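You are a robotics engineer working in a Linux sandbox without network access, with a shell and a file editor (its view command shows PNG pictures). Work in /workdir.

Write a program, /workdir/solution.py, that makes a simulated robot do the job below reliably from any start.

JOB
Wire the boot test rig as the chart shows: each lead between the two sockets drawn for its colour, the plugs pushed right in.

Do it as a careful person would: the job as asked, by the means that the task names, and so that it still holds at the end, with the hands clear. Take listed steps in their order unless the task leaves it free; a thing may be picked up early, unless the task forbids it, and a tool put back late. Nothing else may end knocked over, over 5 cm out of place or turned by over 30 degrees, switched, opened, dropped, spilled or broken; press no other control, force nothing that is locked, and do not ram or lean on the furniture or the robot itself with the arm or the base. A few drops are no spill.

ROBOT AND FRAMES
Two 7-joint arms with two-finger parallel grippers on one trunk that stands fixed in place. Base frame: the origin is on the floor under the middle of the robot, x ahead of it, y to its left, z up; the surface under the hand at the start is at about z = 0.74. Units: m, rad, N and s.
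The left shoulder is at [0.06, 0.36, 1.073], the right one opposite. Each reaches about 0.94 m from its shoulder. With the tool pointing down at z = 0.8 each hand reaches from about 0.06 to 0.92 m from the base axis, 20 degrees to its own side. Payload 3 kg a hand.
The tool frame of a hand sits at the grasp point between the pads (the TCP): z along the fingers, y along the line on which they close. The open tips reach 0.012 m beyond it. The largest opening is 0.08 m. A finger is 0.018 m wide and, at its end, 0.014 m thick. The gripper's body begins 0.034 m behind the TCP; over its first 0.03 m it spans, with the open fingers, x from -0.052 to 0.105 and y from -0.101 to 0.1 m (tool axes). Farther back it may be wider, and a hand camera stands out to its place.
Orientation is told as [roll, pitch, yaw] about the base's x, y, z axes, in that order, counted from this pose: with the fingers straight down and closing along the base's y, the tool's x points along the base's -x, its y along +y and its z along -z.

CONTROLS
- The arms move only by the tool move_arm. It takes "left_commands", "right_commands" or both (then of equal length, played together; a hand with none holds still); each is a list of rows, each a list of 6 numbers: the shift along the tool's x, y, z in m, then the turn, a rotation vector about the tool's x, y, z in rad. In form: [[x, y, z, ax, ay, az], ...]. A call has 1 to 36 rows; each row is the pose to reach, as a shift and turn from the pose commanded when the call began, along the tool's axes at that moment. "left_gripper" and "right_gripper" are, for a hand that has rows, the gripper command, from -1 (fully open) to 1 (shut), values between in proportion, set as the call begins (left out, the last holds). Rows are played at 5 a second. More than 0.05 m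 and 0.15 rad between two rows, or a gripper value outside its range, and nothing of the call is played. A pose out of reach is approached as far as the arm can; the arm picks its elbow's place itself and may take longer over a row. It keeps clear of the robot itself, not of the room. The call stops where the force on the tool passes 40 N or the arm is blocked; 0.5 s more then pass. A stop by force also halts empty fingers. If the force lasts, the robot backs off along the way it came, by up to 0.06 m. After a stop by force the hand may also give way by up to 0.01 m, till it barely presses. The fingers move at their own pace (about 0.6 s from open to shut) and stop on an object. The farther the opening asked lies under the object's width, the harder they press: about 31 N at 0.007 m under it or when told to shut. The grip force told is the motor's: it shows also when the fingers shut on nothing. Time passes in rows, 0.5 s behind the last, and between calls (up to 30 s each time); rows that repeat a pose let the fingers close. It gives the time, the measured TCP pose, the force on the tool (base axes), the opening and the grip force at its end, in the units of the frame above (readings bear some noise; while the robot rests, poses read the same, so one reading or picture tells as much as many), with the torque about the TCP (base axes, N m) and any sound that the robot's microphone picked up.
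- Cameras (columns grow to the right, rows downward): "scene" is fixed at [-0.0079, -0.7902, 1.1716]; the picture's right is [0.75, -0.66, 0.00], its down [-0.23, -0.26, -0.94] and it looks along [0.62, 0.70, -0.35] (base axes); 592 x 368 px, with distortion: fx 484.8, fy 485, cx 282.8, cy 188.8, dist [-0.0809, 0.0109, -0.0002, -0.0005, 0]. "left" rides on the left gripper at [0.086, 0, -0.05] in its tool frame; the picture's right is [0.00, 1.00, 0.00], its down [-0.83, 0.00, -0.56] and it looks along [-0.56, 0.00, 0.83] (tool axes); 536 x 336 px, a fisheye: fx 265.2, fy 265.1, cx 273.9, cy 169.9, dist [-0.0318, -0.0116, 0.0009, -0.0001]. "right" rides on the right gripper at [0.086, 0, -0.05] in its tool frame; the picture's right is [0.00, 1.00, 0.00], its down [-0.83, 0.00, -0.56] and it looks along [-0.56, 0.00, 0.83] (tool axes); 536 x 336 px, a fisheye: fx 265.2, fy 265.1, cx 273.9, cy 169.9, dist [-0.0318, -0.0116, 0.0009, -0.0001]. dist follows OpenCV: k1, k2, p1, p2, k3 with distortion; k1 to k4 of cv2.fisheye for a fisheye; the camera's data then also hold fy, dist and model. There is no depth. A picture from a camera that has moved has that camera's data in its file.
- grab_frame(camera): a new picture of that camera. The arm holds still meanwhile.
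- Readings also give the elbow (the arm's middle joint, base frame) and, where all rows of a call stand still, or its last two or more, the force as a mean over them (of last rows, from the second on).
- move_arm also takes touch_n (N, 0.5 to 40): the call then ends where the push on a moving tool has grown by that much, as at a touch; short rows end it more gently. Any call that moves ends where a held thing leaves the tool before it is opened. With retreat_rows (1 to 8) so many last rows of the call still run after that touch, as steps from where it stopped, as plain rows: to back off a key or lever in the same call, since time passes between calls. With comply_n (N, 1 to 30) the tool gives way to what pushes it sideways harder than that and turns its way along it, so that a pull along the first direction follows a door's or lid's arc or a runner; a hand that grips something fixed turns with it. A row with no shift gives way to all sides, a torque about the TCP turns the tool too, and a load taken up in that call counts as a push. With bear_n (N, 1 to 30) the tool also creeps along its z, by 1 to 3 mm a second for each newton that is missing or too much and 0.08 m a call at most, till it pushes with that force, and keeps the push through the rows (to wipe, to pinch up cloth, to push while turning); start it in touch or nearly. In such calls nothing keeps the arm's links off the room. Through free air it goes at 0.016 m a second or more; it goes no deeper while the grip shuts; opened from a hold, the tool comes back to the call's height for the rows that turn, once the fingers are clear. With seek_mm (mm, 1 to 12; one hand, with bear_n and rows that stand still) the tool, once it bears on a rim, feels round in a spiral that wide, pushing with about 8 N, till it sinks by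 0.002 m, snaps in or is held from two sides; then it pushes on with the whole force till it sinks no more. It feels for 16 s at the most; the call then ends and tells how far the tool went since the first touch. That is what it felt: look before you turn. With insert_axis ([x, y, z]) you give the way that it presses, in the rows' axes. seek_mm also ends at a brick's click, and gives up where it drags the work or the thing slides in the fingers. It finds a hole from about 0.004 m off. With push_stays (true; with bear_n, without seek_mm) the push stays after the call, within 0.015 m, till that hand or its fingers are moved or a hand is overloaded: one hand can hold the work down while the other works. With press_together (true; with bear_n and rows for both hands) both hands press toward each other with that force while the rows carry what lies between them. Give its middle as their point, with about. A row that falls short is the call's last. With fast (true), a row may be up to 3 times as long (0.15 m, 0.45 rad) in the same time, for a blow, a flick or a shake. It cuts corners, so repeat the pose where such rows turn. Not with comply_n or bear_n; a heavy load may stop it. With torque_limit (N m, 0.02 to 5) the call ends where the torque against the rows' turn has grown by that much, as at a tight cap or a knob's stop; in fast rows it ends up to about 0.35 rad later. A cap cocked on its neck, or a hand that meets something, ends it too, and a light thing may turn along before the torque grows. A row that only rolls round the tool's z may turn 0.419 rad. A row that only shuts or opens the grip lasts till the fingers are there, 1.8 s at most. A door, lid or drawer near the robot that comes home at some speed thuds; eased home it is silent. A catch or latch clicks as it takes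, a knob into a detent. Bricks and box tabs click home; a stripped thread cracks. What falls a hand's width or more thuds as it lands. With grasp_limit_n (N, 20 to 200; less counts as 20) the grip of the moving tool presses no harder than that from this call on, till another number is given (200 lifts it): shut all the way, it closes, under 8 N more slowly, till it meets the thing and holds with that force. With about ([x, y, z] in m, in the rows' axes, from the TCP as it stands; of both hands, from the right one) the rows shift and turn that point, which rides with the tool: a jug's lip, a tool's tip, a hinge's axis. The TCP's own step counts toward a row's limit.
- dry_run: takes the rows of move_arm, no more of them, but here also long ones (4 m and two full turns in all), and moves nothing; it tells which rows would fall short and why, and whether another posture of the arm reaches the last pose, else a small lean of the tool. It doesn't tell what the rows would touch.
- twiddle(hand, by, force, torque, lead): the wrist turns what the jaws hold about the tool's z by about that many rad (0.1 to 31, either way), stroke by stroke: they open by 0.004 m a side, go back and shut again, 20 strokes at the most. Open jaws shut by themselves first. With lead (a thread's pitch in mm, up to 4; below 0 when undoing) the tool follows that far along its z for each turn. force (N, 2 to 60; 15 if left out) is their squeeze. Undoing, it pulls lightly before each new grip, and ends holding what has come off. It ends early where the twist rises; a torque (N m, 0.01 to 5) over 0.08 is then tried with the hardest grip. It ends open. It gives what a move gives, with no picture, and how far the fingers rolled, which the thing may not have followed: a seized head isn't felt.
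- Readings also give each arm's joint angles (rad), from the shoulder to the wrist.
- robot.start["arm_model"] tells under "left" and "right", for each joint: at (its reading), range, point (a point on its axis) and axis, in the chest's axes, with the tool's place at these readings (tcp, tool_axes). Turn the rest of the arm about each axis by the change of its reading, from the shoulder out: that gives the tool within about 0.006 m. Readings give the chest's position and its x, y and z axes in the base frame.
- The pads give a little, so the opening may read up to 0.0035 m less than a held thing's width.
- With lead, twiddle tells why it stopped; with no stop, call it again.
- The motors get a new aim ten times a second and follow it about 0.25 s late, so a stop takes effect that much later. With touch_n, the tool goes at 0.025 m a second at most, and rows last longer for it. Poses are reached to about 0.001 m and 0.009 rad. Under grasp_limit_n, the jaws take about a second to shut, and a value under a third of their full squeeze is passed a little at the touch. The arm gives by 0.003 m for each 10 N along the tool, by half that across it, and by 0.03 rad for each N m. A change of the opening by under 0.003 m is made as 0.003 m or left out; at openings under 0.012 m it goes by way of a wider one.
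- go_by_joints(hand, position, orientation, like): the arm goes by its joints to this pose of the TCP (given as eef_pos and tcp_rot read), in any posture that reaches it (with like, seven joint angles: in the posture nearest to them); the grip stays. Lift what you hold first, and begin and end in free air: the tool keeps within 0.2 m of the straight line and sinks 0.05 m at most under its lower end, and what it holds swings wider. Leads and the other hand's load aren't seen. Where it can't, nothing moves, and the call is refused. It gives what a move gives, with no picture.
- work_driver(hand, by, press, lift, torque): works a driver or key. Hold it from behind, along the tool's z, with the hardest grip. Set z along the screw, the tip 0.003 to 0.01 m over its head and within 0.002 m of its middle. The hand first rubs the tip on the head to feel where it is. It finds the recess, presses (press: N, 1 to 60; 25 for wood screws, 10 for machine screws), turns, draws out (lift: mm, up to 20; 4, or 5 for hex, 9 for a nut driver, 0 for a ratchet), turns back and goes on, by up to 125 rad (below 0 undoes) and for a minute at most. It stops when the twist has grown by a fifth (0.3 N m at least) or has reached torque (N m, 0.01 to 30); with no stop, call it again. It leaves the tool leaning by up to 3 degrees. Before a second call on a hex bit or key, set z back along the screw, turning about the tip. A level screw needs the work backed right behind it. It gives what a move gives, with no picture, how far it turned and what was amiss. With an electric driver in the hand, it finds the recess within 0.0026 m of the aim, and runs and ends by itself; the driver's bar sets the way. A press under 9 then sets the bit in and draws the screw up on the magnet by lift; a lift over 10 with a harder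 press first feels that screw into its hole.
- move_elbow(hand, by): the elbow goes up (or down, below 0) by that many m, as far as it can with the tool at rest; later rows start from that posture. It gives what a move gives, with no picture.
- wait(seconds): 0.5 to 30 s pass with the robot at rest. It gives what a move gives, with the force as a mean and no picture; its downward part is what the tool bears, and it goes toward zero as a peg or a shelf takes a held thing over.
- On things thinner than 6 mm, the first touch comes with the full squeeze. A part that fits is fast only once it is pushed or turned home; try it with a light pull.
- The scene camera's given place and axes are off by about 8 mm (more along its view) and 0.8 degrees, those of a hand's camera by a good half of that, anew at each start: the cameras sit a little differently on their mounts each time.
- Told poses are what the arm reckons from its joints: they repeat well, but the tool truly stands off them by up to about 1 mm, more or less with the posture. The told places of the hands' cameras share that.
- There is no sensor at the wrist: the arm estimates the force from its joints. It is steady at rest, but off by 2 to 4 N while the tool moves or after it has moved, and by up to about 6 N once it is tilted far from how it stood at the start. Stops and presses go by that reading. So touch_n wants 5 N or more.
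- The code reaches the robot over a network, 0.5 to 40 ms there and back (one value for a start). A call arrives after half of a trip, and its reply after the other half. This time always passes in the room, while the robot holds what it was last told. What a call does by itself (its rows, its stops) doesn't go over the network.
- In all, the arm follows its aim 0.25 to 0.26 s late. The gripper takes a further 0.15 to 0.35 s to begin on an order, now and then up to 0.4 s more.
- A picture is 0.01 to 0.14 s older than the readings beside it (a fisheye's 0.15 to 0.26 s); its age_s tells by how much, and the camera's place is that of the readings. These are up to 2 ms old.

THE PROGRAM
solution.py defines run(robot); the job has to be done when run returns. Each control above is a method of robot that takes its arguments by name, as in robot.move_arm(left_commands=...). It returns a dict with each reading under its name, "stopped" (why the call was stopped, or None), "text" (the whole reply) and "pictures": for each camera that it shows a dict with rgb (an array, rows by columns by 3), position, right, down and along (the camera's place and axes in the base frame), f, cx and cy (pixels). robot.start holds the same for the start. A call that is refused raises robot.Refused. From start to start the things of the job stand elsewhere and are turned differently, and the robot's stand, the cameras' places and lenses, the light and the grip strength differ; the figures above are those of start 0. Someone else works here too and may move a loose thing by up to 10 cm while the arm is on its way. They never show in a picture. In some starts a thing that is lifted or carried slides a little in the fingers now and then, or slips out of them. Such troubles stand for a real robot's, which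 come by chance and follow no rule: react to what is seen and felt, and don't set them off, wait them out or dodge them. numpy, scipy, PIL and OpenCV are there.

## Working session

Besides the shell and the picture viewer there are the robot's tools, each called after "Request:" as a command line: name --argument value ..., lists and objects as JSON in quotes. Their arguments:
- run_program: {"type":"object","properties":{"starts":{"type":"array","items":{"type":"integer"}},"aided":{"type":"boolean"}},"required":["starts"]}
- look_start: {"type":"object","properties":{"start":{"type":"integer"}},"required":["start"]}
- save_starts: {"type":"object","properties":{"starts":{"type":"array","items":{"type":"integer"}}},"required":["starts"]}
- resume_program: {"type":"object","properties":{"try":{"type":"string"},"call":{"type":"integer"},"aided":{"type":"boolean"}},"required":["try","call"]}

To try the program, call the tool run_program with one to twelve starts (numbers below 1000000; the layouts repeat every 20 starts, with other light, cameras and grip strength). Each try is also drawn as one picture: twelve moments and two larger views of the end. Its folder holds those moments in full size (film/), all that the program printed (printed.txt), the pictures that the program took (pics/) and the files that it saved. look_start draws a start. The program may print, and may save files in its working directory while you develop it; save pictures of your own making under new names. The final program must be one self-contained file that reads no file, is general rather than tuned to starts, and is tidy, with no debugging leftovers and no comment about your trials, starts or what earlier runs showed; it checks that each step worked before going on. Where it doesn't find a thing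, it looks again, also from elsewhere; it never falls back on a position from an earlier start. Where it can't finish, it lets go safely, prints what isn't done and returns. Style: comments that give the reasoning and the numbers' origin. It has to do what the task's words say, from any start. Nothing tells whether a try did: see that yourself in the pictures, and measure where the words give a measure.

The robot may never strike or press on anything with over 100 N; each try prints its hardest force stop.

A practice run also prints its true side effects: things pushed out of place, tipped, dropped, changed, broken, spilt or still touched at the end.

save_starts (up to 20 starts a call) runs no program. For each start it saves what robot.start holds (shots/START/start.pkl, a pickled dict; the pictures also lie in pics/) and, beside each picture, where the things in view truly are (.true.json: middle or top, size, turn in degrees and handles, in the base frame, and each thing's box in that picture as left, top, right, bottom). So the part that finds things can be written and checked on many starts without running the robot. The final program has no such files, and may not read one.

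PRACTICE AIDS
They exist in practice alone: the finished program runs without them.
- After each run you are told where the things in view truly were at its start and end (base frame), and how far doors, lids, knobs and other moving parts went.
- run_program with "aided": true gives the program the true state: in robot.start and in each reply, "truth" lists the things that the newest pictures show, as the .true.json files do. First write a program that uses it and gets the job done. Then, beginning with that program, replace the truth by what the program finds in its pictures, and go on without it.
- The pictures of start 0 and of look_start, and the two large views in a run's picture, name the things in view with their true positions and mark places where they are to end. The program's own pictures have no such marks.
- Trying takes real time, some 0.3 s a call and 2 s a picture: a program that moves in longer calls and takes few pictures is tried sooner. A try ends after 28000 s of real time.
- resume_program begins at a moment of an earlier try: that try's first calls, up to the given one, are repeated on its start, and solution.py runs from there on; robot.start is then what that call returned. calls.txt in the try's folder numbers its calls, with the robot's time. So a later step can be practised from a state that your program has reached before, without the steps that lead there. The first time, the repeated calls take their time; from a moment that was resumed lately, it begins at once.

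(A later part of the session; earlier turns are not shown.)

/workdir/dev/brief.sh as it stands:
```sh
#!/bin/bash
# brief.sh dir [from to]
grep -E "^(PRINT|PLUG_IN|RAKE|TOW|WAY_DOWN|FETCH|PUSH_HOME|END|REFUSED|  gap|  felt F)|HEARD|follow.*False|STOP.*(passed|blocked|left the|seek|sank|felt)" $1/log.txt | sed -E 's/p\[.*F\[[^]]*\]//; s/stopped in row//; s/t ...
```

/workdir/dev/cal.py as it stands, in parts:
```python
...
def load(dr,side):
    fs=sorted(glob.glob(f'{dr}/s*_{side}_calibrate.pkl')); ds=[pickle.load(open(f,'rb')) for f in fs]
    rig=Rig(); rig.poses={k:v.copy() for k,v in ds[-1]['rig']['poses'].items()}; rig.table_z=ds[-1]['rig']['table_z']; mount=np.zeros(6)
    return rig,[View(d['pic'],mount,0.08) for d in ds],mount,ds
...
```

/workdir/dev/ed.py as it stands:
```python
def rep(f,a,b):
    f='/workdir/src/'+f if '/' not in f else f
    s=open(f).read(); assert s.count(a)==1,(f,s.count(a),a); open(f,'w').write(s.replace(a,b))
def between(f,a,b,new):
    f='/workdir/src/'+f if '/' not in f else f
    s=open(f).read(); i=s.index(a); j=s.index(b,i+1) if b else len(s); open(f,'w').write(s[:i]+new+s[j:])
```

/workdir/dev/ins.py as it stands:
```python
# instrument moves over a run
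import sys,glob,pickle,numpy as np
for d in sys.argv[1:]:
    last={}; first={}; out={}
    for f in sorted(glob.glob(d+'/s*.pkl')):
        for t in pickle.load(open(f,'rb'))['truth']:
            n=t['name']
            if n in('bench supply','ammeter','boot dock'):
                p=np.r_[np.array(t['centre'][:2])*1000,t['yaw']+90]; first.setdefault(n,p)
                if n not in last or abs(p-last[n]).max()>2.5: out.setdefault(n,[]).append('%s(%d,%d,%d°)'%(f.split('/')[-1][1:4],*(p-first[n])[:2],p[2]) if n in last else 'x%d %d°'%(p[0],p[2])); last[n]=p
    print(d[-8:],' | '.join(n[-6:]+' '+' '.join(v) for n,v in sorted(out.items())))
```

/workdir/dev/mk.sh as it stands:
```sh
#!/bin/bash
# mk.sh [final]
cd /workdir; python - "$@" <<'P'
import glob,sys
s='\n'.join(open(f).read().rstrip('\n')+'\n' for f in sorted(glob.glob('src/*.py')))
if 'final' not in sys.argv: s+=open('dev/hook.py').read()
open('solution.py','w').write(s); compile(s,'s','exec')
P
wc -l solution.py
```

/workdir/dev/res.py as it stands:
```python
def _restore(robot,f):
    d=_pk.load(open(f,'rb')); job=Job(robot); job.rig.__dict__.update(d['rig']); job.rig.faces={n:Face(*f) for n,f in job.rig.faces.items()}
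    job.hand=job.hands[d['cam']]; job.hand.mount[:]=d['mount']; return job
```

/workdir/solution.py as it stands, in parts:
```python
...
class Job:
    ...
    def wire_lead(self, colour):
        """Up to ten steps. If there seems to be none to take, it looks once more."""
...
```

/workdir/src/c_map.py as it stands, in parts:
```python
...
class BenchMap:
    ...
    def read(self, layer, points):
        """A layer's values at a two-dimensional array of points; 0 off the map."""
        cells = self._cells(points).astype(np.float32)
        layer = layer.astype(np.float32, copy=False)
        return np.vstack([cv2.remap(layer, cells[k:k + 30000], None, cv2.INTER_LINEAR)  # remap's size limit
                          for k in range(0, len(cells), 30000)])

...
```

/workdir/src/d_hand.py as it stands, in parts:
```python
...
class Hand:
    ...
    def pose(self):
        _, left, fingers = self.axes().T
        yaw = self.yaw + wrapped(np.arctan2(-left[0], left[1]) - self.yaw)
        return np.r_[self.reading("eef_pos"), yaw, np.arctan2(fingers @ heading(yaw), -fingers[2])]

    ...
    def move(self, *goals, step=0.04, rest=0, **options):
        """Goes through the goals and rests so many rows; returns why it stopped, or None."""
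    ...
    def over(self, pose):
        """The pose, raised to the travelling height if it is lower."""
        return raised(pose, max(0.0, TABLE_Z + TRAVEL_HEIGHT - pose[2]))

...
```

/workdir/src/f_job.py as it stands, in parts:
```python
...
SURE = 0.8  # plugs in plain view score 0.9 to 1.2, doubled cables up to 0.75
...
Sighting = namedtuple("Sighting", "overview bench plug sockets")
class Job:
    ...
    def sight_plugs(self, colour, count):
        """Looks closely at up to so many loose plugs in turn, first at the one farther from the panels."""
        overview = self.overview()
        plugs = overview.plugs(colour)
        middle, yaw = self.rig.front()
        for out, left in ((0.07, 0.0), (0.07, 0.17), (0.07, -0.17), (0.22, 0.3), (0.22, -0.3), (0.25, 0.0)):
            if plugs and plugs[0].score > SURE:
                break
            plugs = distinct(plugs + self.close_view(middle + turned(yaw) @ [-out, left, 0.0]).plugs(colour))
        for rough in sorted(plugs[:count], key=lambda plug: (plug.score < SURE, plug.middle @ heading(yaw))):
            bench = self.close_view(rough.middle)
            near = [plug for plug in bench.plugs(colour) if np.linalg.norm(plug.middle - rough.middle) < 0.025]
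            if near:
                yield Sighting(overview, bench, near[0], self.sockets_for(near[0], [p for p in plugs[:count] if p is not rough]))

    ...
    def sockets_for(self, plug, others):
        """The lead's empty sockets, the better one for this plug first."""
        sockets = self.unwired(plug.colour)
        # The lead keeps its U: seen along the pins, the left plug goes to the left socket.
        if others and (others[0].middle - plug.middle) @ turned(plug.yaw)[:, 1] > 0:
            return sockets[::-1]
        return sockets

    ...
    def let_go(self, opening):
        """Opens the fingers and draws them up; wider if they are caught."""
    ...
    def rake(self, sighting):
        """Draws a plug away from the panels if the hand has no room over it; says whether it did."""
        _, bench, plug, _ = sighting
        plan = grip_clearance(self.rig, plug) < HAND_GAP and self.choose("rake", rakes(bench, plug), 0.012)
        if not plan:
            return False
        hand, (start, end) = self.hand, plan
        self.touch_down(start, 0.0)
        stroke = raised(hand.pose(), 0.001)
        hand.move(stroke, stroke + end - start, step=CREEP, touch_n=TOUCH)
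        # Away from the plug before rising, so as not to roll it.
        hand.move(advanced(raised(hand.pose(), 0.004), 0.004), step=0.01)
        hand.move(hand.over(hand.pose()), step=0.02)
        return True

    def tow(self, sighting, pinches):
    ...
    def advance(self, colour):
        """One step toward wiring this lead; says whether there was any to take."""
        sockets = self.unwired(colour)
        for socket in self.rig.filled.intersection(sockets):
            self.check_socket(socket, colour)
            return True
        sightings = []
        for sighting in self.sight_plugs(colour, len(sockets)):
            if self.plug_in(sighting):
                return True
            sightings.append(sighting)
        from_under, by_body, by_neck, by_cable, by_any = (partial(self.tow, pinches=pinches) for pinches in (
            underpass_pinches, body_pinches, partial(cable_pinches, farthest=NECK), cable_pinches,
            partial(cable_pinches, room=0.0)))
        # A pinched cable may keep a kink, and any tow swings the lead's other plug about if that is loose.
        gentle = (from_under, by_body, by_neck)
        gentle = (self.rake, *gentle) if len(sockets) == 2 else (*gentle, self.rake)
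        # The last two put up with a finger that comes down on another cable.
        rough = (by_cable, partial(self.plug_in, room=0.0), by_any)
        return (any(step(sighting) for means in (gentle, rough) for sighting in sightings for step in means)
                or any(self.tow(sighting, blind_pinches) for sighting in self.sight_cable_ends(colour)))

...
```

View /workdir/v/a.png

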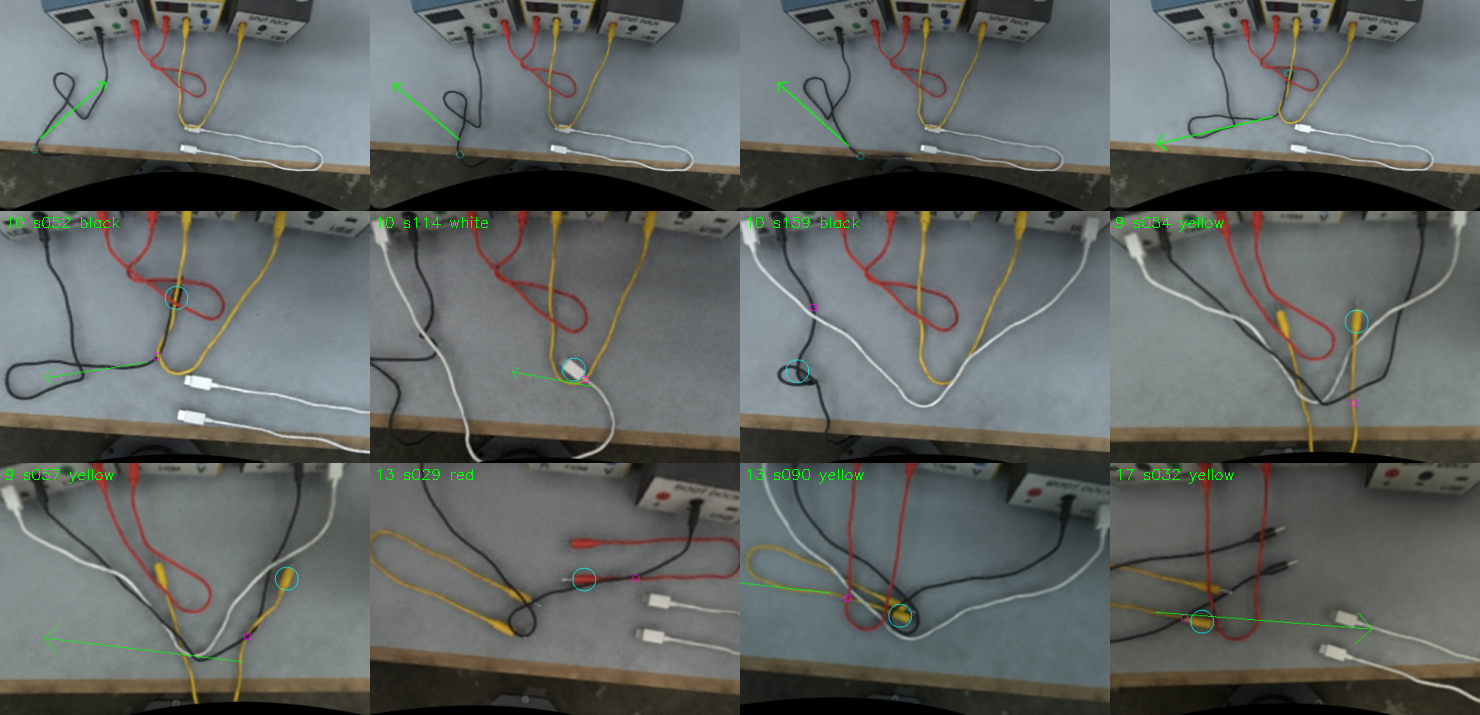

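```bash
cd /workdir && python - <<'P'
exec(open('dev/ed.py').read())
rep('f_job.py','''            if near:
                yield Sighting(overview, bench, near[0], self.sockets_for(''','''            # A coil of cable may pass for a half hidden plug: after three vain tries, only a sure one counts.
            if near and (near[0].score > SURE or len(self.tried) < 3):
                yield Sighting(overview, bench, near[0], self.sockets_for(''')
rep('f_job.py','''        hand.move(hand.over(hand.pose()), step=0.02)
        return True
''','''        self.let_go(0.0)
        return True
''')
P
cat dev/res.py; grep -n -E "PIC s061" runs/028_start10/log.txt; sed -n 1,3p runs/028_start10/calls.txt
```

```text
def _restore(robot,f):
    d=_pk.load(open(f,'rb')); job=Job(robot); job.rig.__dict__.update(d['rig']); job.rig.faces={n:Face(*f) for n,f in job.rig.faces.items()}
    job.hand=job.hands[d['cam']]; job.hand.mount[:]=d['mount']; return job
491:  #304 PIC s061_left_overview
1 1.2 s move_arm
2 3.6 s move_arm
3 5.9 s move_arm
```

```bash
cd /workdir && cat >> dev/res.py <<'P'
def _resume(robot,f):
    import glob,os
    job=_restore(robot,f); job.home=set(job.rig.filled); job.pushed=set(job.rig.filled)
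    for s,h in job.hands.items(): h.mount[:]=_pk.load(open(sorted(glob.glob(os.path.dirname(f)+f'/s*_{s}_overview.pkl'))[0],'rb'))['mount']
    robot.start.setdefault('pictures',{}).setdefault('scene',{'position':[0,-.79,1.2]}); return job
P
dev/mk.sh && cat dev/res.py >> solution.py && cat >> solution.py <<'P'
def _run(robot):
    global _CAP; _CAP=1100
    job=_resume(robot,'/workdir/runs/028_start10/s061_left_overview.pkl'); job.wire_lead('black')
P
```

```text
1776 solution.py
```

Request:
resume_program --try "028_start10" --call 304 --aided true

```text
start 10: the program ran to its end; ended at 704 s after 17 calls; force stops 0; side effects: none; picture: runs/030_start10/film.png
truly, at the start (base frame, m): black lead middle [0.486, 0.202, 0.744]; black test plug middle [0.441, 0.037, 0.746], turned -1.0 degrees; black test plug middle [0.489, 0.031, 0.746], turned -5.0 degrees; red lead middle [0.548, -0.302, 0.743]; red test plug middle [0.506, -0.193, 0.746], turned 30.0 degrees; red test plug middle [0.547, -0.169, 0.746], turned 30.0 degrees; yellow lead middle [0.446, 0.061, 0.744]; yellow test plug middle [0.371, -0.045, 0.746], turned -21.0 degrees; yellow test plug middle [0.414, -0.065, 0.746], turned -23.0 degrees; white lead middle [0.322, -0.305, 0.742]; white data plug middle [0.328, -0.137, 0.744], turned -10.0 degrees; white data plug middle [0.375, -0.146, 0.744], turned -10.0 degrees; bench supply middle [0.648, 0.051, 0.787], turned -81.0 degrees; boot dock middle [0.661, -0.3, 0.774], turned -99.0 degrees; ammeter middle [0.679, -0.131, 0.782], turned -94.0 degrees; wiring chart middle [0.872, -0.183, 0.917], turned -91.0 degrees
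truly, at the end (base frame, m): black lead middle [0.419, 0.133, 0.749]; black test plug middle [0.568, 0.054, 0.774], turned -79.0 degrees; black test plug middle [0.308, 0.213, 0.64], turned -21.0 degrees; red lead middle [0.5, -0.096, 0.762]; red test plug middle [0.584, -0.021, 0.774], turned -79.0 degrees; red test plug middle [0.591, -0.084, 0.774], turned -94.0 degrees; yellow lead middle [0.463, -0.159, 0.759]; yellow test plug middle [0.58, -0.242, 0.774], turned 80.0 degrees; yellow test plug middle [0.589, -0.126, 0.774], turned 86.0 degrees; white lead middle [0.322, -0.305, 0.742]; white data plug middle [0.328, -0.137, 0.744], turned -10.0 degrees; white data plug middle [0.375, -0.146, 0.744], turned -10.0 degrees; bench supply middle [0.662, 0.053, 0.787], turned -79.0 degrees; ammeter middle [0.68, -0.132, 0.782], turned -94.0 degrees
.<locals>.g() takes 2 positional arguments but 3 were given
```

```bash
cd /workdir && sed -i 's/self.tow(sighting, blind_pinches)/self.tow(sighting, pinches=blind_pinches)/' src/f_job.py && dev/mk.sh && cat dev/res.py >> solution.py && cat >> solution.py <<'P'
def _run(robot):
    global _CAP; _CAP=1100
    job=_resume(robot,'/workdir/runs/028_start10/s061_left_overview.pkl'); job.wire_lead('black')
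P
```

```text
1776 solution.py
```

Request:
resume_program --try "028_start10" --call 304 --aided true

```text
start 10: the program ran to its end; ended at 861 s after 72 calls; force stops 1, the hardest at 40 N; side effects: none; picture: runs/031_start10/film.png
truly, at the start (base frame, m): black lead middle [0.486, 0.202, 0.744]; black test plug middle [0.441, 0.037, 0.746], turned -1.0 degrees; black test plug middle [0.489, 0.031, 0.746], turned -5.0 degrees; red lead middle [0.548, -0.302, 0.743]; red test plug middle [0.506, -0.193, 0.746], turned 30.0 degrees; red test plug middle [0.547, -0.169, 0.746], turned 30.0 degrees; yellow lead middle [0.446, 0.061, 0.744]; yellow test plug middle [0.371, -0.045, 0.746], turned -21.0 degrees; yellow test plug middle [0.414, -0.065, 0.746], turned -23.0 degrees; white lead middle [0.322, -0.305, 0.742]; white data plug middle [0.328, -0.137, 0.744], turned -10.0 degrees; white data plug middle [0.375, -0.146, 0.744], turned -10.0 degrees; bench supply middle [0.648, 0.051, 0.787], turned -81.0 degrees; boot dock middle [0.661, -0.3, 0.774], turned -99.0 degrees; ammeter middle [0.679, -0.131, 0.782], turned -94.0 degrees; wiring chart middle [0.872, -0.183, 0.917], turned -91.0 degrees
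truly, at the end (base frame, m): black lead middle [0.46, -0.095, 0.765]; black test plug middle [0.568, 0.053, 0.774], turned -79.0 degrees; black test plug middle [0.573, -0.283, 0.774], turned 81.0 degrees; red lead middle [0.5, -0.097, 0.762]; red test plug middle [0.584, -0.021, 0.774], turned -79.0 degrees; red test plug middle [0.591, -0.084, 0.774], turned -94.0 degrees; yellow lead middle [0.463, -0.158, 0.758]; yellow test plug middle [0.58, -0.242, 0.774], turned 81.0 degrees; yellow test plug middle [0.589, -0.126, 0.774], turned 86.0 degrees; white lead middle [0.322, -0.305, 0.742]; white data plug middle [0.328, -0.137, 0.744], turned -10.0 degrees; white data plug middle [0.375, -0.146, 0.744], turned -10.0 degrees; boot dock middle [0.662, -0.3, 0.774], turned -99.0 degrees; ammeter middle [0.68, -0.132, 0.782], turned -94.0 degrees; wiring chart middle [0.872, -0.183, 0.917], turned -91.0 degrees; bench supply middle [0.662, 0.053, 0.787], turned -79.0 degrees
```

```bash
cd /workdir && dev/brief.sh runs/031_start10; grep -E -B4 "limit" runs/031_start10/log.txt | sed -E 's/touch_n//; s/the force on the tool passed its limit at//; s/\(the r.*//' | cut -c1-170
```

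```text
TOW <black [0.326, 0.204] 164 s0.00 n42> blind left 
  #22 720.6 l n17 {'touch_n': 6.0}  T[0.11, 0.03, -0.1] w0.0132  STOP 14 (left): LIMIT 40 N 
PLUG_IN <black [0.381, 0.345] -142 s1.19 n50>  left (dock -) +snap@846.0
END sim 861.1 calls 72 cpu 6
TOUCH_DOWN [0.358, 0.191, 0.752, 2.67, 0.0] 0.0130 -0.0060
  #19 709.2 l n20 {'left_gripper': 0.68} p[0.3794, 0.1906, 0.8819] r[0.0, 0.15, -2.22] F[1.8, 0.2, -1.7] T[-0.04, 0.13, -0.09] w0.0132  
  #20 712.4 l n13 {'left_gripper': 0.68} p[0.3585, 0.1907, 0.8756] r[0.0, -0.0, 2.67] F[1.7, -0.5, -2.2] T[0.09, 0.17, -0.32] w0.0132  
  #21 717.3 l n22 {'': 10.0} p[0.3589, 0.1917, 0.7652] r[0.0, -0.0, 2.67] F[0.6, -0.4, -1.1] T[0.04, -0.02, -0.13] w0.0132  
  #22 720.6 l n17 {'': 6.0} p[0.3584, 0.1908, 0.7525] r[0.0, 0.01, 2.67] F[0.2, -0.7, -1.5] T[0.11, 0.03, -0.1] w0.0132  STOP 14 (left):  40 N 
```

```bash
cd /workdir && dev/mk.sh && rm -rf /tmp/src_032 && cp -r src /tmp/src_032
```

```text
1776 solution.py
```

Request:
run_program --starts '[24,25,27,28,29,30,31,32,34,35,36,38]' --aided true

```text
start 24: the program ran to its end; ended at 1241 s after 541 calls; force stops 2, the hardest at 54 N; side effects: none; picture: runs/032_start24/film.png
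truly, at the start (base frame, m): black lead middle [0.52, 0.312, 0.743]; black test plug middle [0.461, 0.151, 0.746], turned -12.0 degrees; black test plug middle [0.507, 0.141, 0.746], turned -12.0 degrees; red lead middle [0.527, -0.15, 0.743]; red test plug middle [0.481, -0.044, 0.746], turned 33.0 degrees; red test plug middle [0.521, -0.017, 0.746], turned 33.0 degrees; yellow lead middle [0.407, 0.164, 0.743]; yellow test plug middle [0.39, 0.035, 0.746], turned 3.0 degrees; yellow test plug middle [0.438, 0.038, 0.746], turned 3.0 degrees; white lead middle [0.428, -0.232, 0.742]; white data plug middle [0.358, -0.079, 0.744], turned 16.0 degrees; white data plug middle [0.404, -0.066, 0.744], turned 16.0 degrees; boot dock middle [0.632, -0.225, 0.774], turned -108.0 degrees; bench supply middle [0.666, 0.14, 0.787], turned -88.0 degrees; ammeter middle [0.65, -0.046, 0.782], turned -96.0 degrees; wiring chart middle [0.888, -0.08, 0.917], turned -102.0 degrees
truly, at the end (base frame, m): black lead middle [0.438, -0.016, 0.754]; black test plug middle [0.574, -0.213, 0.774], turned 79.0 degrees; black test plug middle [0.574, 0.155, 0.774], turned 92.0 degrees; red lead middle [0.462, 0.078, 0.755]; red test plug middle [0.577, 0.079, 0.774], turned -88.0 degrees; red test plug middle [0.574, 0.0, 0.774], turned -94.0 degrees; yellow lead middle [0.472, -0.133, 0.763]; yellow test plug middle [0.583, -0.172, 0.774], turned 78.0 degrees; yellow test plug middle [0.571, -0.041, 0.774], turned -94.0 degrees; white lead middle [0.477, -0.026, 0.757]; white data plug middle [0.561, -0.255, 0.773], turned -106.0 degrees; white data plug middle [0.568, 0.193, 0.774], turned -86.0 degrees
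All eight plugs are home.

start 25: the program ran to its end; ended at 1513 s after 640 calls; force stops 0; side effects: none; picture: runs/032_start25/film.png
truly, at the start (base frame, m): black lead middle [0.566, 0.24, 0.743]; black test plug middle [0.567, 0.068, 0.746], turned 8.0 degrees; black test plug middle [0.614, 0.075, 0.746], turned 8.0 degrees; red lead middle [0.611, -0.236, 0.743]; red test plug middle [0.588, -0.108, 0.746], turned -1.0 degrees; red test plug middle [0.636, -0.108, 0.746], turned -1.0 degrees; yellow lead middle [0.501, 0.225, 0.743]; yellow test plug middle [0.474, 0.098, 0.746], turned -1.0 degrees; yellow test plug middle [0.522, 0.097, 0.746], turned -1.0 degrees; white lead middle [0.553, -0.31, 0.742]; white data plug middle [0.49, -0.155, 0.744], turned 14.0 degrees; white data plug middle [0.537, -0.143, 0.744], turned 14.0 degrees; bench supply middle [0.74, 0.183, 0.787], turned -79.0 degrees; boot dock middle [0.79, -0.152, 0.774], turned -84.0 degrees; ammeter middle [0.771, 0.004, 0.782], turned -86.0 degrees
truly, at the end (base frame, m): black lead middle [0.536, -0.013, 0.752]; black test plug middle [0.7, -0.161, 0.774], turned 96.0 degrees; black test plug middle [0.648, 0.185, 0.774], turned 101.0 degrees; red lead middle [0.554, 0.036, 0.761]; red test plug middle [0.678, 0.038, 0.774], turned 95.0 degrees; red test plug middle [0.66, 0.11, 0.774], turned 101.0 degrees; yellow lead middle [0.65, -0.036, 0.757]; yellow test plug middle [0.695, -0.119, 0.774], turned 96.0 degrees; yellow test plug middle [0.682, -0.004, 0.774], turned 95.0 degrees; white lead middle [0.55, -0.015, 0.756]; white data plug middle [0.636, 0.22, 0.773], turned -75.0 degrees; white data plug middle [0.701, -0.206, 0.774],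 turned -85.0 degrees
All eight plugs are home.

start 27: the program ran to its end; ended at 1792 s after 780 calls; force stops 0; side effects: none; picture: runs/032_start27/film.png
truly, at the start (base frame, m): black lead middle [0.594, 0.153, 0.743]; black test plug middle [0.586, -0.019, 0.746], turned 7.0 degrees; black test plug middle [0.635, -0.014, 0.746], turned 6.0 degrees; red lead middle [0.616, -0.259, 0.743]; red test plug middle [0.592, -0.135, 0.746], turned 7.0 degrees; red test plug middle [0.64, -0.129, 0.746], turned 7.0 degrees; yellow lead middle [0.559, 0.147, 0.745]; yellow test plug middle [0.474, 0.047, 0.746], turned -30.0 degrees; yellow test plug middle [0.514, 0.027, 0.746], turned -30.0 degrees; white lead middle [0.49, -0.316, 0.742]; white data plug middle [0.475, -0.149, 0.744], turned -3.0 degrees; white data plug middle [0.523, -0.151, 0.744], turned -3.0 degrees; bench supply middle [0.783, 0.043, 0.787], turned -94.0 degrees; boot dock middle [0.741, -0.288, 0.774], turned -99.0 degrees; ammeter middle [0.796, -0.123, 0.782], turned -93.0 degrees
truly, at the end (base frame, m): black lead middle [0.56, -0.102, 0.753]; black test plug middle [0.692, -0.285, 0.774], turned 91.0 degrees; black test plug middle [0.706, 0.07, 0.774], turned 84.0 degrees; red lead middle [0.604, -0.063, 0.767]; red test plug middle [0.699, -0.006, 0.774], turned -96.0 degrees; red test plug middle [0.708, -0.077, 0.774], turned -93.0 degrees; yellow lead middle [0.618, -0.133, 0.767]; yellow test plug middle [0.691, -0.243, 0.774], turned 91.0 degrees; yellow test plug middle [0.706, -0.119, 0.774], turned 86.0 degrees; white lead middle [0.584, -0.108, 0.755]; white data plug middle [0.707, 0.107, 0.774], turned -92.0 degrees; white data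 plug middle [0.69, -0.33, 0.774], turned -91.0 degrees
All eight plugs are home.

start 28: the program ran to its end; ended at 871 s after 386 calls; force stops 0; side effects: none; picture: runs/032_start28/film.png
truly, at the start (base frame, m): black lead middle [0.476, 0.366, 0.743]; black test plug middle [0.51, 0.198, 0.746], turned 19.0 degrees; black test plug middle [0.555, 0.213, 0.746], turned 19.0 degrees; red lead middle [0.508, -0.053, 0.743]; red test plug middle [0.496, 0.077, 0.746], turned -6.0 degrees; red test plug middle [0.544, 0.072, 0.746], turned -6.0 degrees; yellow lead middle [0.384, 0.26, 0.743]; yellow test plug middle [0.365, 0.132, 0.746], turned 2.0 degrees; yellow test plug middle [0.413, 0.134, 0.746], turned 2.0 degrees; white lead middle [0.381, -0.236, 0.742]; white data plug middle [0.394, -0.068, 0.744], turned -13.0 degrees; white data plug middle [0.441, -0.079, 0.744], turned -13.0 degrees; boot dock middle [0.708, -0.099, 0.774], turned -87.0 degrees; ammeter middle [0.695, 0.061, 0.782], turned -86.0 degrees; bench supply middle [0.704, 0.233, 0.787], turned -88.0 degrees
truly, at the end (base frame, m): black lead middle [0.473, 0.066, 0.75]; black test plug middle [0.618, -0.1, 0.774], turned 92.0 degrees; black test plug middle [0.611, 0.249, 0.774], turned 92.0 degrees; red lead middle [0.492, 0.131, 0.754]; red test plug middle [0.615, 0.173, 0.774], turned -88.0 degrees; red test plug middle [0.617, 0.104, 0.774], turned -90.0 degrees; yellow lead middle [0.497, -0.014, 0.757]; yellow test plug middle [0.617, -0.058, 0.774], turned 92.0 degrees; yellow test plug middle [0.618, 0.062, 0.774], turned 91.0 degrees; white lead middle [0.526, 0.072, 0.758]; white data plug middle [0.617, -0.145, 0.774], turned -88.0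 degrees; white data plug middle [0.607, 0.287, 0.774], turned -87.0 degrees
All eight plugs are home.

start 29: the program ran to its end; ended at 1080 s after 467 calls; force stops 0; side effects: none; picture: runs/032_start29/film.png
truly, at the start (base frame, m): black lead middle [0.571, 0.272, 0.743]; black test plug middle [0.545, 0.102, 0.746], turned -1.0 degrees; black test plug middle [0.593, 0.102, 0.746], turned 0.0 degrees; red lead middle [0.503, -0.144, 0.747]; red test plug middle [0.538, -0.028, 0.747], turned -31.0 degrees; red test plug middle [0.584, -0.034, 0.746], turned -30.0 degrees; yellow lead middle [0.498, 0.098, 0.743]; yellow test plug middle [0.438, -0.017, 0.746], turned -17.0 degrees; yellow test plug middle [0.484, -0.031, 0.746], turned -17.0 degrees; white lead middle [0.536, -0.271, 0.742]; white data plug middle [0.448, -0.123, 0.744], turned 26.0 degrees; white data plug middle [0.485, -0.117, 0.744], turned 19.0 degrees; boot dock middle [0.771, -0.203, 0.774], turned -90.0 degrees; bench supply middle [0.75, 0.139, 0.787], turned -84.0 degrees; ammeter middle [0.762, -0.04, 0.782], turned -91.0 degrees
truly, at the end (base frame, m): black lead middle [0.558, -0.049, 0.757]; black test plug middle [0.681, -0.201, 0.774], turned 90.0 degrees; black test plug middle [0.657, 0.147, 0.774], turned 96.0 degrees; red lead middle [0.624, -0.029, 0.787]; red test plug middle [0.665, 0.072, 0.774], turned -84.0 degrees; red test plug middle [0.68, 0.001, 0.774], turned 90.0 degrees; yellow lead middle [0.637, -0.058, 0.775]; yellow test plug middle [0.682, -0.159, 0.774], turned 90.0 degrees; yellow test plug middle [0.679, -0.041, 0.774], turned -91.0 degrees; white lead middle [0.578, -0.051, 0.761]; white data plug middle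 [0.65, 0.184, 0.774], turned -81.0 degrees; white data plug middle [0.677, -0.247, 0.774], turned -88.0 degrees
All eight plugs are home.

start 30: the program ran to its end; ended at 970 s after 467 calls; force stops 0; side effects: none; picture: runs/032_start30/film.png
truly, at the start (base frame, m): black lead middle [0.486, 0.202, 0.744]; black test plug middle [0.441, 0.037, 0.746], turned -1.0 degrees; black test plug middle [0.489, 0.031, 0.746], turned -5.0 degrees; red lead middle [0.548, -0.302, 0.743]; red test plug middle [0.506, -0.193, 0.746], turned 30.0 degrees; red test plug middle [0.547, -0.169, 0.746], turned 30.0 degrees; yellow lead middle [0.446, 0.061, 0.744]; yellow test plug middle [0.371, -0.045, 0.746], turned -21.0 degrees; yellow test plug middle [0.414, -0.065, 0.746], turned -23.0 degrees; white lead middle [0.322, -0.305, 0.742]; white data plug middle [0.328, -0.137, 0.744], turned -10.0 degrees; white data plug middle [0.375, -0.146, 0.744], turned -10.0 degrees; boot dock middle [0.661, -0.299, 0.774], turned -99.0 degrees; bench supply middle [0.648, 0.051, 0.787], turned -81.0 degrees; ammeter middle [0.679, -0.131, 0.782], turned -94.0 degrees; wiring chart middle [0.872, -0.183, 0.917], turned -91.0 degrees
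truly, at the end (base frame, m): black lead middle [0.446, -0.148, 0.754]; black test plug middle [0.573, -0.283, 0.774], turned 81.0 degrees; black test plug middle [0.573, 0.058, 0.774], turned 99.0 degrees; red lead middle [0.52, 0.002, 0.764]; red test plug middle [0.584, -0.017, 0.774], turned -81.0 degrees; red test plug middle [0.59, -0.067, 0.774], turned -100.0 degrees; yellow lead middle [0.52, -0.1, 0.769]; yellow test plug middle [0.579, -0.241, 0.774], turned 79.0 degrees; yellow test plug middle [0.584, -0.109, 0.774], turned 81.0 degrees; white lead middle [0.447, -0.121, 0.754]; white data plug middle [0.563, 0.095, 0.774], turned -81.0 degrees; white data plug middle [0.561, -0.326, 0.774], turned -100.0 degrees
All eight plugs are home.

start 31: the program ran to its end; ended at 928 s after 411 calls; force stops 0; side effects: none; picture: runs/032_start31/film.png
truly, at the start (base frame, m): black lead middle [0.527, 0.272, 0.744]; black test plug middle [0.536, 0.098, 0.746], turned 2.0 degrees; black test plug middle [0.58, 0.112, 0.746], turned 12.0 degrees; red lead middle [0.505, -0.217, 0.744]; red test plug middle [0.536, -0.095, 0.746], turned -23.0 degrees; red test plug middle [0.579, -0.106, 0.746], turned -21.0 degrees; yellow lead middle [0.484, 0.261, 0.743]; yellow test plug middle [0.427, 0.145, 0.746], turned -13.0 degrees; yellow test plug middle [0.474, 0.132, 0.746], turned -14.0 degrees; white lead middle [0.477, -0.219, 0.744]; white data plug middle [0.419, -0.061, 0.744], turned 12.0 degrees; white data plug middle [0.466, -0.051, 0.744], turned 10.0 degrees; boot dock middle [0.728, -0.167, 0.774], turned -105.0 degrees; bench supply middle [0.765, 0.168, 0.787], turned -90.0 degrees; ammeter middle [0.758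, -0.002, 0.782], turned -95.0 degrees
truly, at the end (base frame, m): black lead middle [0.525, 0.044, 0.753]; black test plug middle [0.645, -0.139, 0.774], turned 71.0 degrees; black test plug middle [0.675, 0.187, 0.774], turned 90.0 degrees; red lead middle [0.561, 0.049, 0.756]; red test plug middle [0.674, 0.111, 0.774], turned -90.0 degrees; red test plug middle [0.672, 0.048, 0.774], turned -95.0 degrees; yellow lead middle [0.541, -0.038, 0.761]; yellow test plug middle [0.659, -0.099, 0.774], turned 71.0 degrees; yellow test plug middle [0.668, 0.007, 0.774], turned 84.0 degrees; white lead middle [0.545, 0.037, 0.756]; white data plug middle [0.627, -0.179, 0.774], turned -113.0 degrees; white data plug middle [0.669, 0.223, 0.774], turned -85.0 degrees; pink phone body middle [0.373, -0.938, 0.758], turned -95.0 degrees; white pad middle [0.468, -0.946, 0.757], turned -95.0 degrees
All eight plugs are home.

start 32: the program ran to its end; ended at 933 s after 401 calls; force stops 2, the hardest at 40 N; side effects: none; picture: runs/032_start32/film.png
truly, at the start (base frame, m): black lead middle [0.528, 0.282, 0.743]; black test plug middle [0.582, 0.119, 0.746], turned 26.0 degrees; black test plug middle [0.625, 0.14, 0.746], turned 26.0 degrees; red lead middle [0.619, -0.176, 0.743]; red test plug middle [0.54, -0.073, 0.746], turned 27.0 degrees; red test plug middle [0.582, -0.051, 0.746], turned 27.0 degrees; yellow lead middle [0.485, 0.121, 0.743]; yellow test plug middle [0.475, -0.008, 0.746], turned 7.0 degrees; yellow test plug middle [0.523, -0.003, 0.746], turned 7.0 degrees; white lead middle [0.399, -0.289, 0.722]; white data plug middle [0.449, -0.133, 0.744], turned -26.0 degrees; white data plug middle [0.491,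 -0.155, 0.744], turned -28.0 degrees; bench supply middle [0.782, 0.149, 0.787], turned -86.0 degrees; boot dock middle [0.789, -0.192, 0.774], turned -90.0 degrees; ammeter middle [0.764, -0.035, 0.782], turned -92.0 degrees
truly, at the end (base frame, m): black lead middle [0.572, 0.008, 0.755]; black test plug middle [0.69, 0.159, 0.774], turned 95.0 degrees; black test plug middle [0.693, -0.171, 0.774], turned 83.0 degrees; red lead middle [0.574, 0.039, 0.754]; red test plug middle [0.697, 0.083, 0.774], turned -85.0 degrees; red test plug middle [0.698, 0.012, 0.774], turned -95.0 degrees; yellow lead middle [0.575, -0.062, 0.762]; yellow test plug middle [0.698, -0.129, 0.774], turned 84.0 degrees; yellow test plug middle [0.695, -0.03, 0.774], turned -94.0 degrees; white lead middle [0.557, -0.008, 0.755]; white data plug middle [0.683, 0.196, 0.774], turned -84.0 degrees; white data plug middle [0.684, -0.214, 0.774], turned -99.0 degrees
All eight plugs are home.

start 34: the program ran to its end; ended at 821 s after 370 calls; force stops 0; side effects: none; picture: runs/032_start34/film.png
truly, at the start (base frame, m): black lead middle [0.5, 0.239, 0.743]; black test plug middle [0.539, 0.078, 0.746], turned 28.0 degrees; black test plug middle [0.589, 0.085, 0.746], turned 21.0 degrees; red lead middle [0.516, -0.198, 0.743]; red test plug middle [0.452, -0.083, 0.746], turned -5.0 degrees; red test plug middle [0.5, -0.087, 0.746], turned -5.0 degrees; yellow lead middle [0.446, 0.208, 0.744]; yellow test plug middle [0.444, 0.077, 0.746], turned 3.0 degrees; yellow test plug middle [0.469, 0.086, 0.746], turned 2.0 degrees; white lead middle [0.389, -0.337, 0.741]; white data plug middle [0.445, -0.178, 0.744], turned -27.0 degrees;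 white data plug middle [0.487, -0.201, 0.744], turned -27.0 degrees; bench supply middle [0.763, 0.078, 0.787], turned -96.0 degrees; boot dock middle [0.744, -0.247, 0.774], turned -95.0 degrees; ammeter middle [0.763, -0.088, 0.782], turned -94.0 degrees
truly, at the end (base frame, m): black lead middle [0.571, -0.034, 0.76]; black test plug middle [0.674, 0.106, 0.774], turned 85.0 degrees; black test plug middle [0.661, -0.239, 0.774], turned 86.0 degrees; red lead middle [0.582, -0.061, 0.758]; red test plug middle [0.666, 0.03, 0.774], turned -95.0 degrees; red test plug middle [0.675, -0.04, 0.774], turned -95.0 degrees; yellow lead middle [0.547, -0.139, 0.757]; yellow test plug middle [0.665, -0.198, 0.774], turned 86.0 degrees; yellow test plug middle [0.673, -0.082, 0.774], turned 85.0 degrees; white lead middle [0.545, -0.063, 0.758]; white data plug middle [0.674, 0.144, 0.774], turned -94.0 degrees; white data plug middle [0.654, -0.283, 0.774], turned -96.0 degrees
All eight plugs are home.

start 35: the program ran to its end; ended at 794 s after 359 calls; force stops 0; side effects: none; picture: runs/032_start35/film.png
truly, at the start (base frame, m): black lead middle [0.55, 0.281, 0.743]; black test plug middle [0.51, 0.114, 0.746], turned -5.0 degrees; black test plug middle [0.558, 0.11, 0.746], turned -5.0 degrees; red lead middle [0.582, -0.143, 0.743]; red test plug middle [0.551, -0.017, 0.746], turned 3.0 degrees; red test plug middle [0.599, -0.015, 0.746], turned 3.0 degrees; yellow lead middle [0.378, 0.155, 0.738]; yellow test plug middle [0.427, 0.035, 0.746], turned 34.0 degrees; yellow test plug middle [0.466, 0.062, 0.746], turned 34.0 degrees; white lead middle [0.445, -0.225, 0.742]; white data plug middle [0.448, -0.057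, 0.744], turned -9.0 degrees; white data plug middle [0.495, -0.065, 0.744], turned -9.0 degrees; boot dock middle [0.759, -0.167, 0.774], turned -89.0 degrees; ammeter middle [0.759, -0.003, 0.782], turned -86.0 degrees; bench supply middle [0.74, 0.186, 0.787], turned -76.0 degrees
truly, at the end (base frame, m): black lead middle [0.535, -0.02, 0.751]; black test plug middle [0.698, -0.165, 0.774], turned 96.0 degrees; black test plug middle [0.648, 0.182, 0.774], turned 104.0 degrees; red lead middle [0.548, 0.057, 0.757]; red test plug middle [0.666, 0.109, 0.774], turned -76.0 degrees; red test plug middle [0.679, 0.032, 0.774], turned -85.0 degrees; yellow lead middle [0.569, -0.094, 0.759]; yellow test plug middle [0.695, -0.123, 0.774], turned 96.0 degrees; yellow test plug middle [0.681, -0.01, 0.774], turned 94.0 degrees; white lead middle [0.547, -0.019, 0.756]; white data plug middle [0.634, 0.218, 0.774], turned -75.0 degrees; white data plug middle [0.699, -0.209, 0.773], turned -88.0 degrees
All eight plugs are home.

start 36: the program ran to its end; ended at 974 s after 422 calls; force stops 1, the hardest at 40 N; side effects: none; picture: runs/032_start36/film.png
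truly, at the start (base frame, m): black lead middle [0.637, 0.214, 0.743]; black test plug middle [0.567, 0.057, 0.746], turned -16.0 degrees; black test plug middle [0.613, 0.044, 0.746], turned -16.0 degrees; red lead middle [0.603, -0.254, 0.743]; red test plug middle [0.535, -0.142, 0.746], turned 14.0 degrees; red test plug middle [0.581, -0.13, 0.746], turned 14.0 degrees; yellow lead middle [0.454, 0.092, 0.742]; yellow test plug middle [0.47, -0.037, 0.746], turned 18.0 degrees; yellow test plug middle [0.516, -0.022, 0.746], turned 18.0 degrees; white lead middle [0.564, -0.387, 0.742]; white data plug middle [0.509, -0.228, 0.744], turned 11.0 degrees; white data plug middle [0.557, -0.219, 0.744], turned 11.0 degrees; bench supply middle [0.783, 0.066, 0.787], turned -86.0 degrees; boot dock middle [0.803, -0.259, 0.774], turned -88.0 degrees; ammeter middle [0.817, -0.102, 0.782], turned -90.0 degrees
truly, at the end (base frame, m): black lead middle [0.577, -0.1, 0.751]; black test plug middle [0.697, 0.077, 0.774], turned 95.0 degrees; black test plug middle [0.716, -0.261, 0.774], turned 92.0 degrees; red lead middle [0.611, -0.087, 0.757]; red test plug middle [0.704, 0.002, 0.774], turned -85.0 degrees; red test plug middle [0.726, -0.06, 0.774], turned -90.0 degrees; yellow lead middle [0.604, -0.171, 0.771]; yellow test plug middle [0.727, -0.102, 0.774], turned 90.0 degrees; yellow test plug middle [0.714, -0.219, 0.774], turned 90.0 degrees; white lead middle [0.579, -0.1, 0.752]; white data plug middle [0.689, 0.114, 0.774], turned -82.0 degrees; white data plug middle [0.713, -0.304, 0.774], turned -92.0 degrees
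All eight plugs are home.

start 38: the program ran to its end; ended at 871 s after 385 calls; force stops 0; side effects: none; picture: runs/032_start38/film.png
truly, at the start (base frame, m): black lead middle [0.446, 0.122, 0.743]; black test plug middle [0.478, -0.044, 0.746], turned 19.0 degrees; black test plug middle [0.525, -0.033, 0.746], turned 20.0 degrees; red lead middle [0.469, -0.303, 0.743]; red test plug middle [0.481, -0.174, 0.746], turned -16.0 degrees; red test plug middle [0.527, -0.187, 0.746], turned -16.0 degrees; yellow lead middle [0.368, 0.179, 0.743]; yellow test plug middle [0.39, 0.05, 0.746], turned 18.0 degrees; yellow test plug middle [0.432, 0.069, 0.746], turned 23.0 degrees; white lead middle [0.328, -0.288, 0.74]; white data plug middle [0.374, -0.127, 0.744], turned -25.0 degrees; white data plug middle [0.418, -0.147, 0.744], turned -24.0 degrees; bench supply middle [0.706, 0.092, 0.787], turned -92.0 degrees; boot dock middle [0.673, -0.241, 0.774], turned -97.0 degrees; ammeter middle [0.697, -0.074, 0.782], turned -90.0 degrees
truly, at the end (base frame, m): black lead middle [0.471, -0.035, 0.752]; black test plug middle [0.589, -0.233, 0.774], turned 85.0 degrees; black test plug middle [0.616, 0.115, 0.774], turned 88.0 degrees; red lead middle [0.493, -0.018, 0.756]; red test plug middle [0.614, 0.039, 0.774], turned -92.0 degrees; red test plug middle [0.613, -0.031, 0.774], turned -92.0 degrees; yellow lead middle [0.479, -0.13, 0.757]; yellow test plug middle [0.592, -0.192, 0.774], turned 85.0 degrees; yellow test plug middle [0.611, -0.073, 0.774], turned 88.0 degrees; white lead middle [0.478, -0.055, 0.754]; white data plug middle [0.614, 0.152, 0.774], turned -90.0 degrees; white data plug middle [0.581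, -0.277, 0.774], turned -96.0 degrees
All eight plugs are home.
```

```bash
cd /workdir; ls runs/032_start24 | grep -v "^s[0-9]"; for d in runs/032_start*; do echo ${d: -2} $(grep -E "^  gap" $d/log.txt | tail -8 | sed -E 's/.*true \[([^,]*),.*/\1/' | cut -c1-5 | tr '\n' ' ') snaps $(grep -c "HEARD snap" $d/log.txt) other $(grep -o "HEARD [a-z, ]*" $d/log.txt | grep -v snap | sort | uniq -c | tr '\n' ' '); done; python dev/ins.py runs/032_start* | sed -E 's/( [0-9]{3}\([^)]*\))+( [0-9]{3}\([^)]*\))/\2/g'; for s in 27 25; do echo == $s; dev/brief.sh runs/032_start$s 1 60; done
```

```text
calls.txt
film
film.png
log.txt
pics
printed.txt
solution.py
24 0.7 -0.1 -0.4 -0.4 0.4 -0.3 1.7 1.6 snaps 8 other
25 -0.2 -1.6 0.2 1.0 -0.1 0.4 0.5 0.5 snaps 8 other
27 0.1 0.5 -0.8 -0.2 -0.4 0.7 0.3 0.0 snaps 8 other
28 0.9 0.5 -0.5 -0.5 0.0 -1.5 0.6 0.1 snaps 8 other
29 -0.5 1.0 0.5 0.9 -1.5 1.5 0.5 1.1 snaps 7 other
30 -1.1 -0.4 0.2 0.4 -0.4 -0.4 1.0 0.7 snaps 8 other
31 -0.1 -0.5 0.5 -0.5 -0.3 -0.1 0.9 2.5 snaps 8 other
32 0.1 -0.7 -0.2 -0.6 -1.3 -1.2 0.8 0.7 snaps 8 other
34 -0.1 -0.1 0.7 -0.0 -0.2 -1.2 0.9 0.8 snaps 8 other
35 -1.3 0.8 -1.1 -0.7 0.9 -0.6 0.6 1.4 snaps 8 other
36 -0.7 -0.5 -1.2 -0.5 0.0 -1.5 1.0 1.0 snaps 8 other
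38 0.2 -1.0 -1.0 -0.4 -0.5 -0.4 0.5 0.2 snaps 8 other
_start24 mmeter x650 -6° 073(11,-1,-4°) | supply x666 2° | t dock x632 -18° 056(31,-9,-13°)
_start25 mmeter x771 4° | supply x740 11° | t dock x790 6°
_start27 mmeter x796 -3° | supply x783 -4° 097(11,-2,-6°) | t dock x741 -9° 112(43,2,1°)
_start28 mmeter x695 4° 036(11,3,0°) | supply x704 2° | t dock x708 3°
_start29 mmeter x762 -1° 069(10,-1,0°) | supply x750 6° | t dock x771 0°
_start30 mmeter x679 -4° 058(-5,8,-9°) | supply x648 9° 080(16,1,9°) | t dock x661 -9°
_start31 mmeter x758 -5° | supply x765 0° | t dock x728 -15° 058(2,-2,-19°)
_start32 mmeter x764 -2° 065(21,-2,-5°) | supply x782 4° | t dock x789 0° 048(-6,9,-6°)
_start34 mmeter x763 -4° | supply x763 -6° | t dock x744 -5° 046(8,-1,-4°)
_start35 mmeter x759 4° 062(12,1,4°) | supply x740 14° | t dock x759 1° 042(29,8,7°)
_start36 mmeter x817 0° | supply x783 4° 030(5,1,5°) | t dock x803 2° 024(3,0,2°)
_start38 mmeter x697 0° 040(4,0,-1°) | supply x706 -2° | t dock x673 -7° 057(6,-2,-5°)
== 27

PRINT order red yellow black white
RAKE <red [0.593, -0.14] 98 s1.15 n50>  right 
PLUG_IN <red [0.563, -0.14] 105 s1.14 n50>  right (supply +) +snap@134.7
PLUG_IN <red [0.655, -0.121] -10 s0.93 n24>  right (ammeter A) +snap@203.1
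PLUG_IN <yellow [0.477, 0.05] -120 s1.18 n48>  left (dock +) +snap@289.2
TOW <yellow [0.526, -0.008] -120 s1.08 n50> underpass left 
TOW <yellow [0.583, -0.003] -139 s1.10 n25> {'room': 0.0} left 
! a finger came down on something thicker than a cable
TOW <yellow [0.583, -0.003] -140 s1.10 n24> {'room': 0.0} left 
! a finger came down on something thicker than a cable
TOW <yellow [0.671, -0.007] 5 s0.00 n67> blind left 
! the fingers missed the lead, or caught another one too
RAKE <black [0.62, 0.066] -80 s0.89 n50>  left 
PLUG_IN <black [0.603, 0.043] -68 s0.68 n42>  left (supply -) back
! the black plug is not held properly
RAKE <black [0.589, 0.096] 108 s0.82 n24>  left 
TOW <black [0.646, 0.0] -2 s0.00 n59> blind left 
TOW <black [0.516, 0.199] -76 s0.98 n45> neck} left 
TOW <black [0.555, 0.028] -34 s0.00 n27> blind left 
TOW <black [0.521, 0.254] -55 s0.95 n50> {'room': 0.0} left 
! a finger came down on something thicker than a cable
TOW <black [0.503, 0.249] -64 s1.07 n50> {'room': 0.0} left 
PLUG_IN <black [0.545, 0.221] 51 s1.05 n50>  left (supply -) +snap@930.2
PLUG_IN <black [0.558, -0.209] -25 s1.10 n50>  right (dock -) +snap@1007.3
TOW <white [0.475, -0.149] 87 s1.13 n45> body right 
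  #441 1046.5 r n36 {'touch_n': 8.0}  T[-0.01, -0.35, -0.21] w0.0  STOP 17 (right): the held thing l
WAY_DOWN 0.7520
PLUG_IN <white [0.466, -0.142] 93 s1.14 n45>  right (supply USB) back +snap@1141.5
TOW <white [0.58, -0.135] 4 s1.08 n24> neck} right 
PLUG_IN <white [0.47, -0.215] -16 s1.14 n50>  right (dock USB) +snap@1299.9
TOW <yellow [0.574, -0.01] -151 s0.92 n50> underpass left 
! the fingers missed the lead, or caught another one too
TOW <yellow [0.573, -0.012] -143 s1.03 n50> body left 
! a finger came down on something thicker than a cable
TOW <yellow [0.573, -0.015] -145 s0.98 n50> {'room': 0.0} left 
WAY_DOWN 0.7520
TOW <yellow [0.603, -0.047] -121 s1.07 n50> body left 
TOW <yellow [0.599, -0.124] -5 s0.82 n18> body left 
! a finger came down on something thicker than a cable
PLUG_IN <yellow [0.595, -0.126] -11 s0.95 n18> 0.0 left (ammeter COM) back
  felt False [ 8.4 -0.4  5.7]
! the yellow plug did not go into its socket
PLUG_IN <yellow [0.491, -0.197] -95 s1.18 n26>  left (ammeter COM) +snap@1748.6
PRINT All eight plugs are home.
END sim 1792.0 calls 780 cpu 87
== 25

PRINT order black red white yellow
RAKE <black [0.567, 0.072] -83 s1.15 n45>  left 
PLUG_IN <black [0.541, 0.069] -91 s1.18 n45>  left (dock -) +snap@173.1
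TOW <black [0.643, 0.066] -39 s1.00 n29> neck} left 
PLUG_IN <black [0.539, 0.043] 8 s0.95 n26>  left (supply -) +snap@290.1
RAKE <red [0.588, -0.111] 89 s1.14 n50>  right 
RAKE <red [0.636, -0.112] 90 s1.16 n50>  right 
RAKE <red [0.607, -0.114] 101 s1.15 n50>  right 
TOW <red [0.54, -0.117] 106 s0.88 n50> cable right 
! the fingers missed the lead, or caught another one too
TOW <red [0.538, -0.113] 105 s1.00 n50> {'room': 0.0} right 
! a finger came down on something thicker than a cable
TOW <red [0.537, -0.113] 105 s1.01 n50> {'room': 0.0} right 
! the fingers missed the lead, or caught another one too
TOW <red [0.54, -0.114] 111 s0.90 n50> cable right 
TOW <red [0.559, -0.123] 111 s1.09 n50> cable right 
RAKE <red [0.618, -0.212] 97 s1.15 n50>  right 
TOW <red [0.572, -0.208] 109 s1.07 n50> neck} right 
PLUG_IN <white [0.489, -0.155] 103 s1.13 n45>  right (supply USB) +snap@798.3
TOW <white [0.517, -0.125] 11 s1.08 n50> body right 
PLUG_IN <white [0.587, -0.062] 3 s1.12 n27>  right (dock USB) +snap@912.1
PLUG_IN <yellow [0.471, 0.114] -90 s1.18 n50>  left (dock +) +snap@993.1
TOW <yellow [0.532, 0.093] 24 s0.73 n50> cable left 
WAY_DOWN 0.7520
TOW <yellow [0.52, 0.072] 17 s0.90 n50> cable left 
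TOW <yellow [0.542, -0.095] 150 s0.98 n43> body left 
PLUG_IN <yellow [0.571, 0.034] -34 s0.99 n50>  left (ammeter COM) +snap@1254.3
PLUG_IN <red [0.614, 0.1] 22 s0.96 n29>  right (supply +) +snap@1352.6
TOW <red [0.584, -0.13] -35 s0.69 n50> body right 
PLUG_IN <red [0.629, 0.064] 18 s0.96 n32>  right (ammeter A) +snap@1471.7
PRINT All eight plugs are home.
END sim 1513.4 calls 640 cpu 64
```

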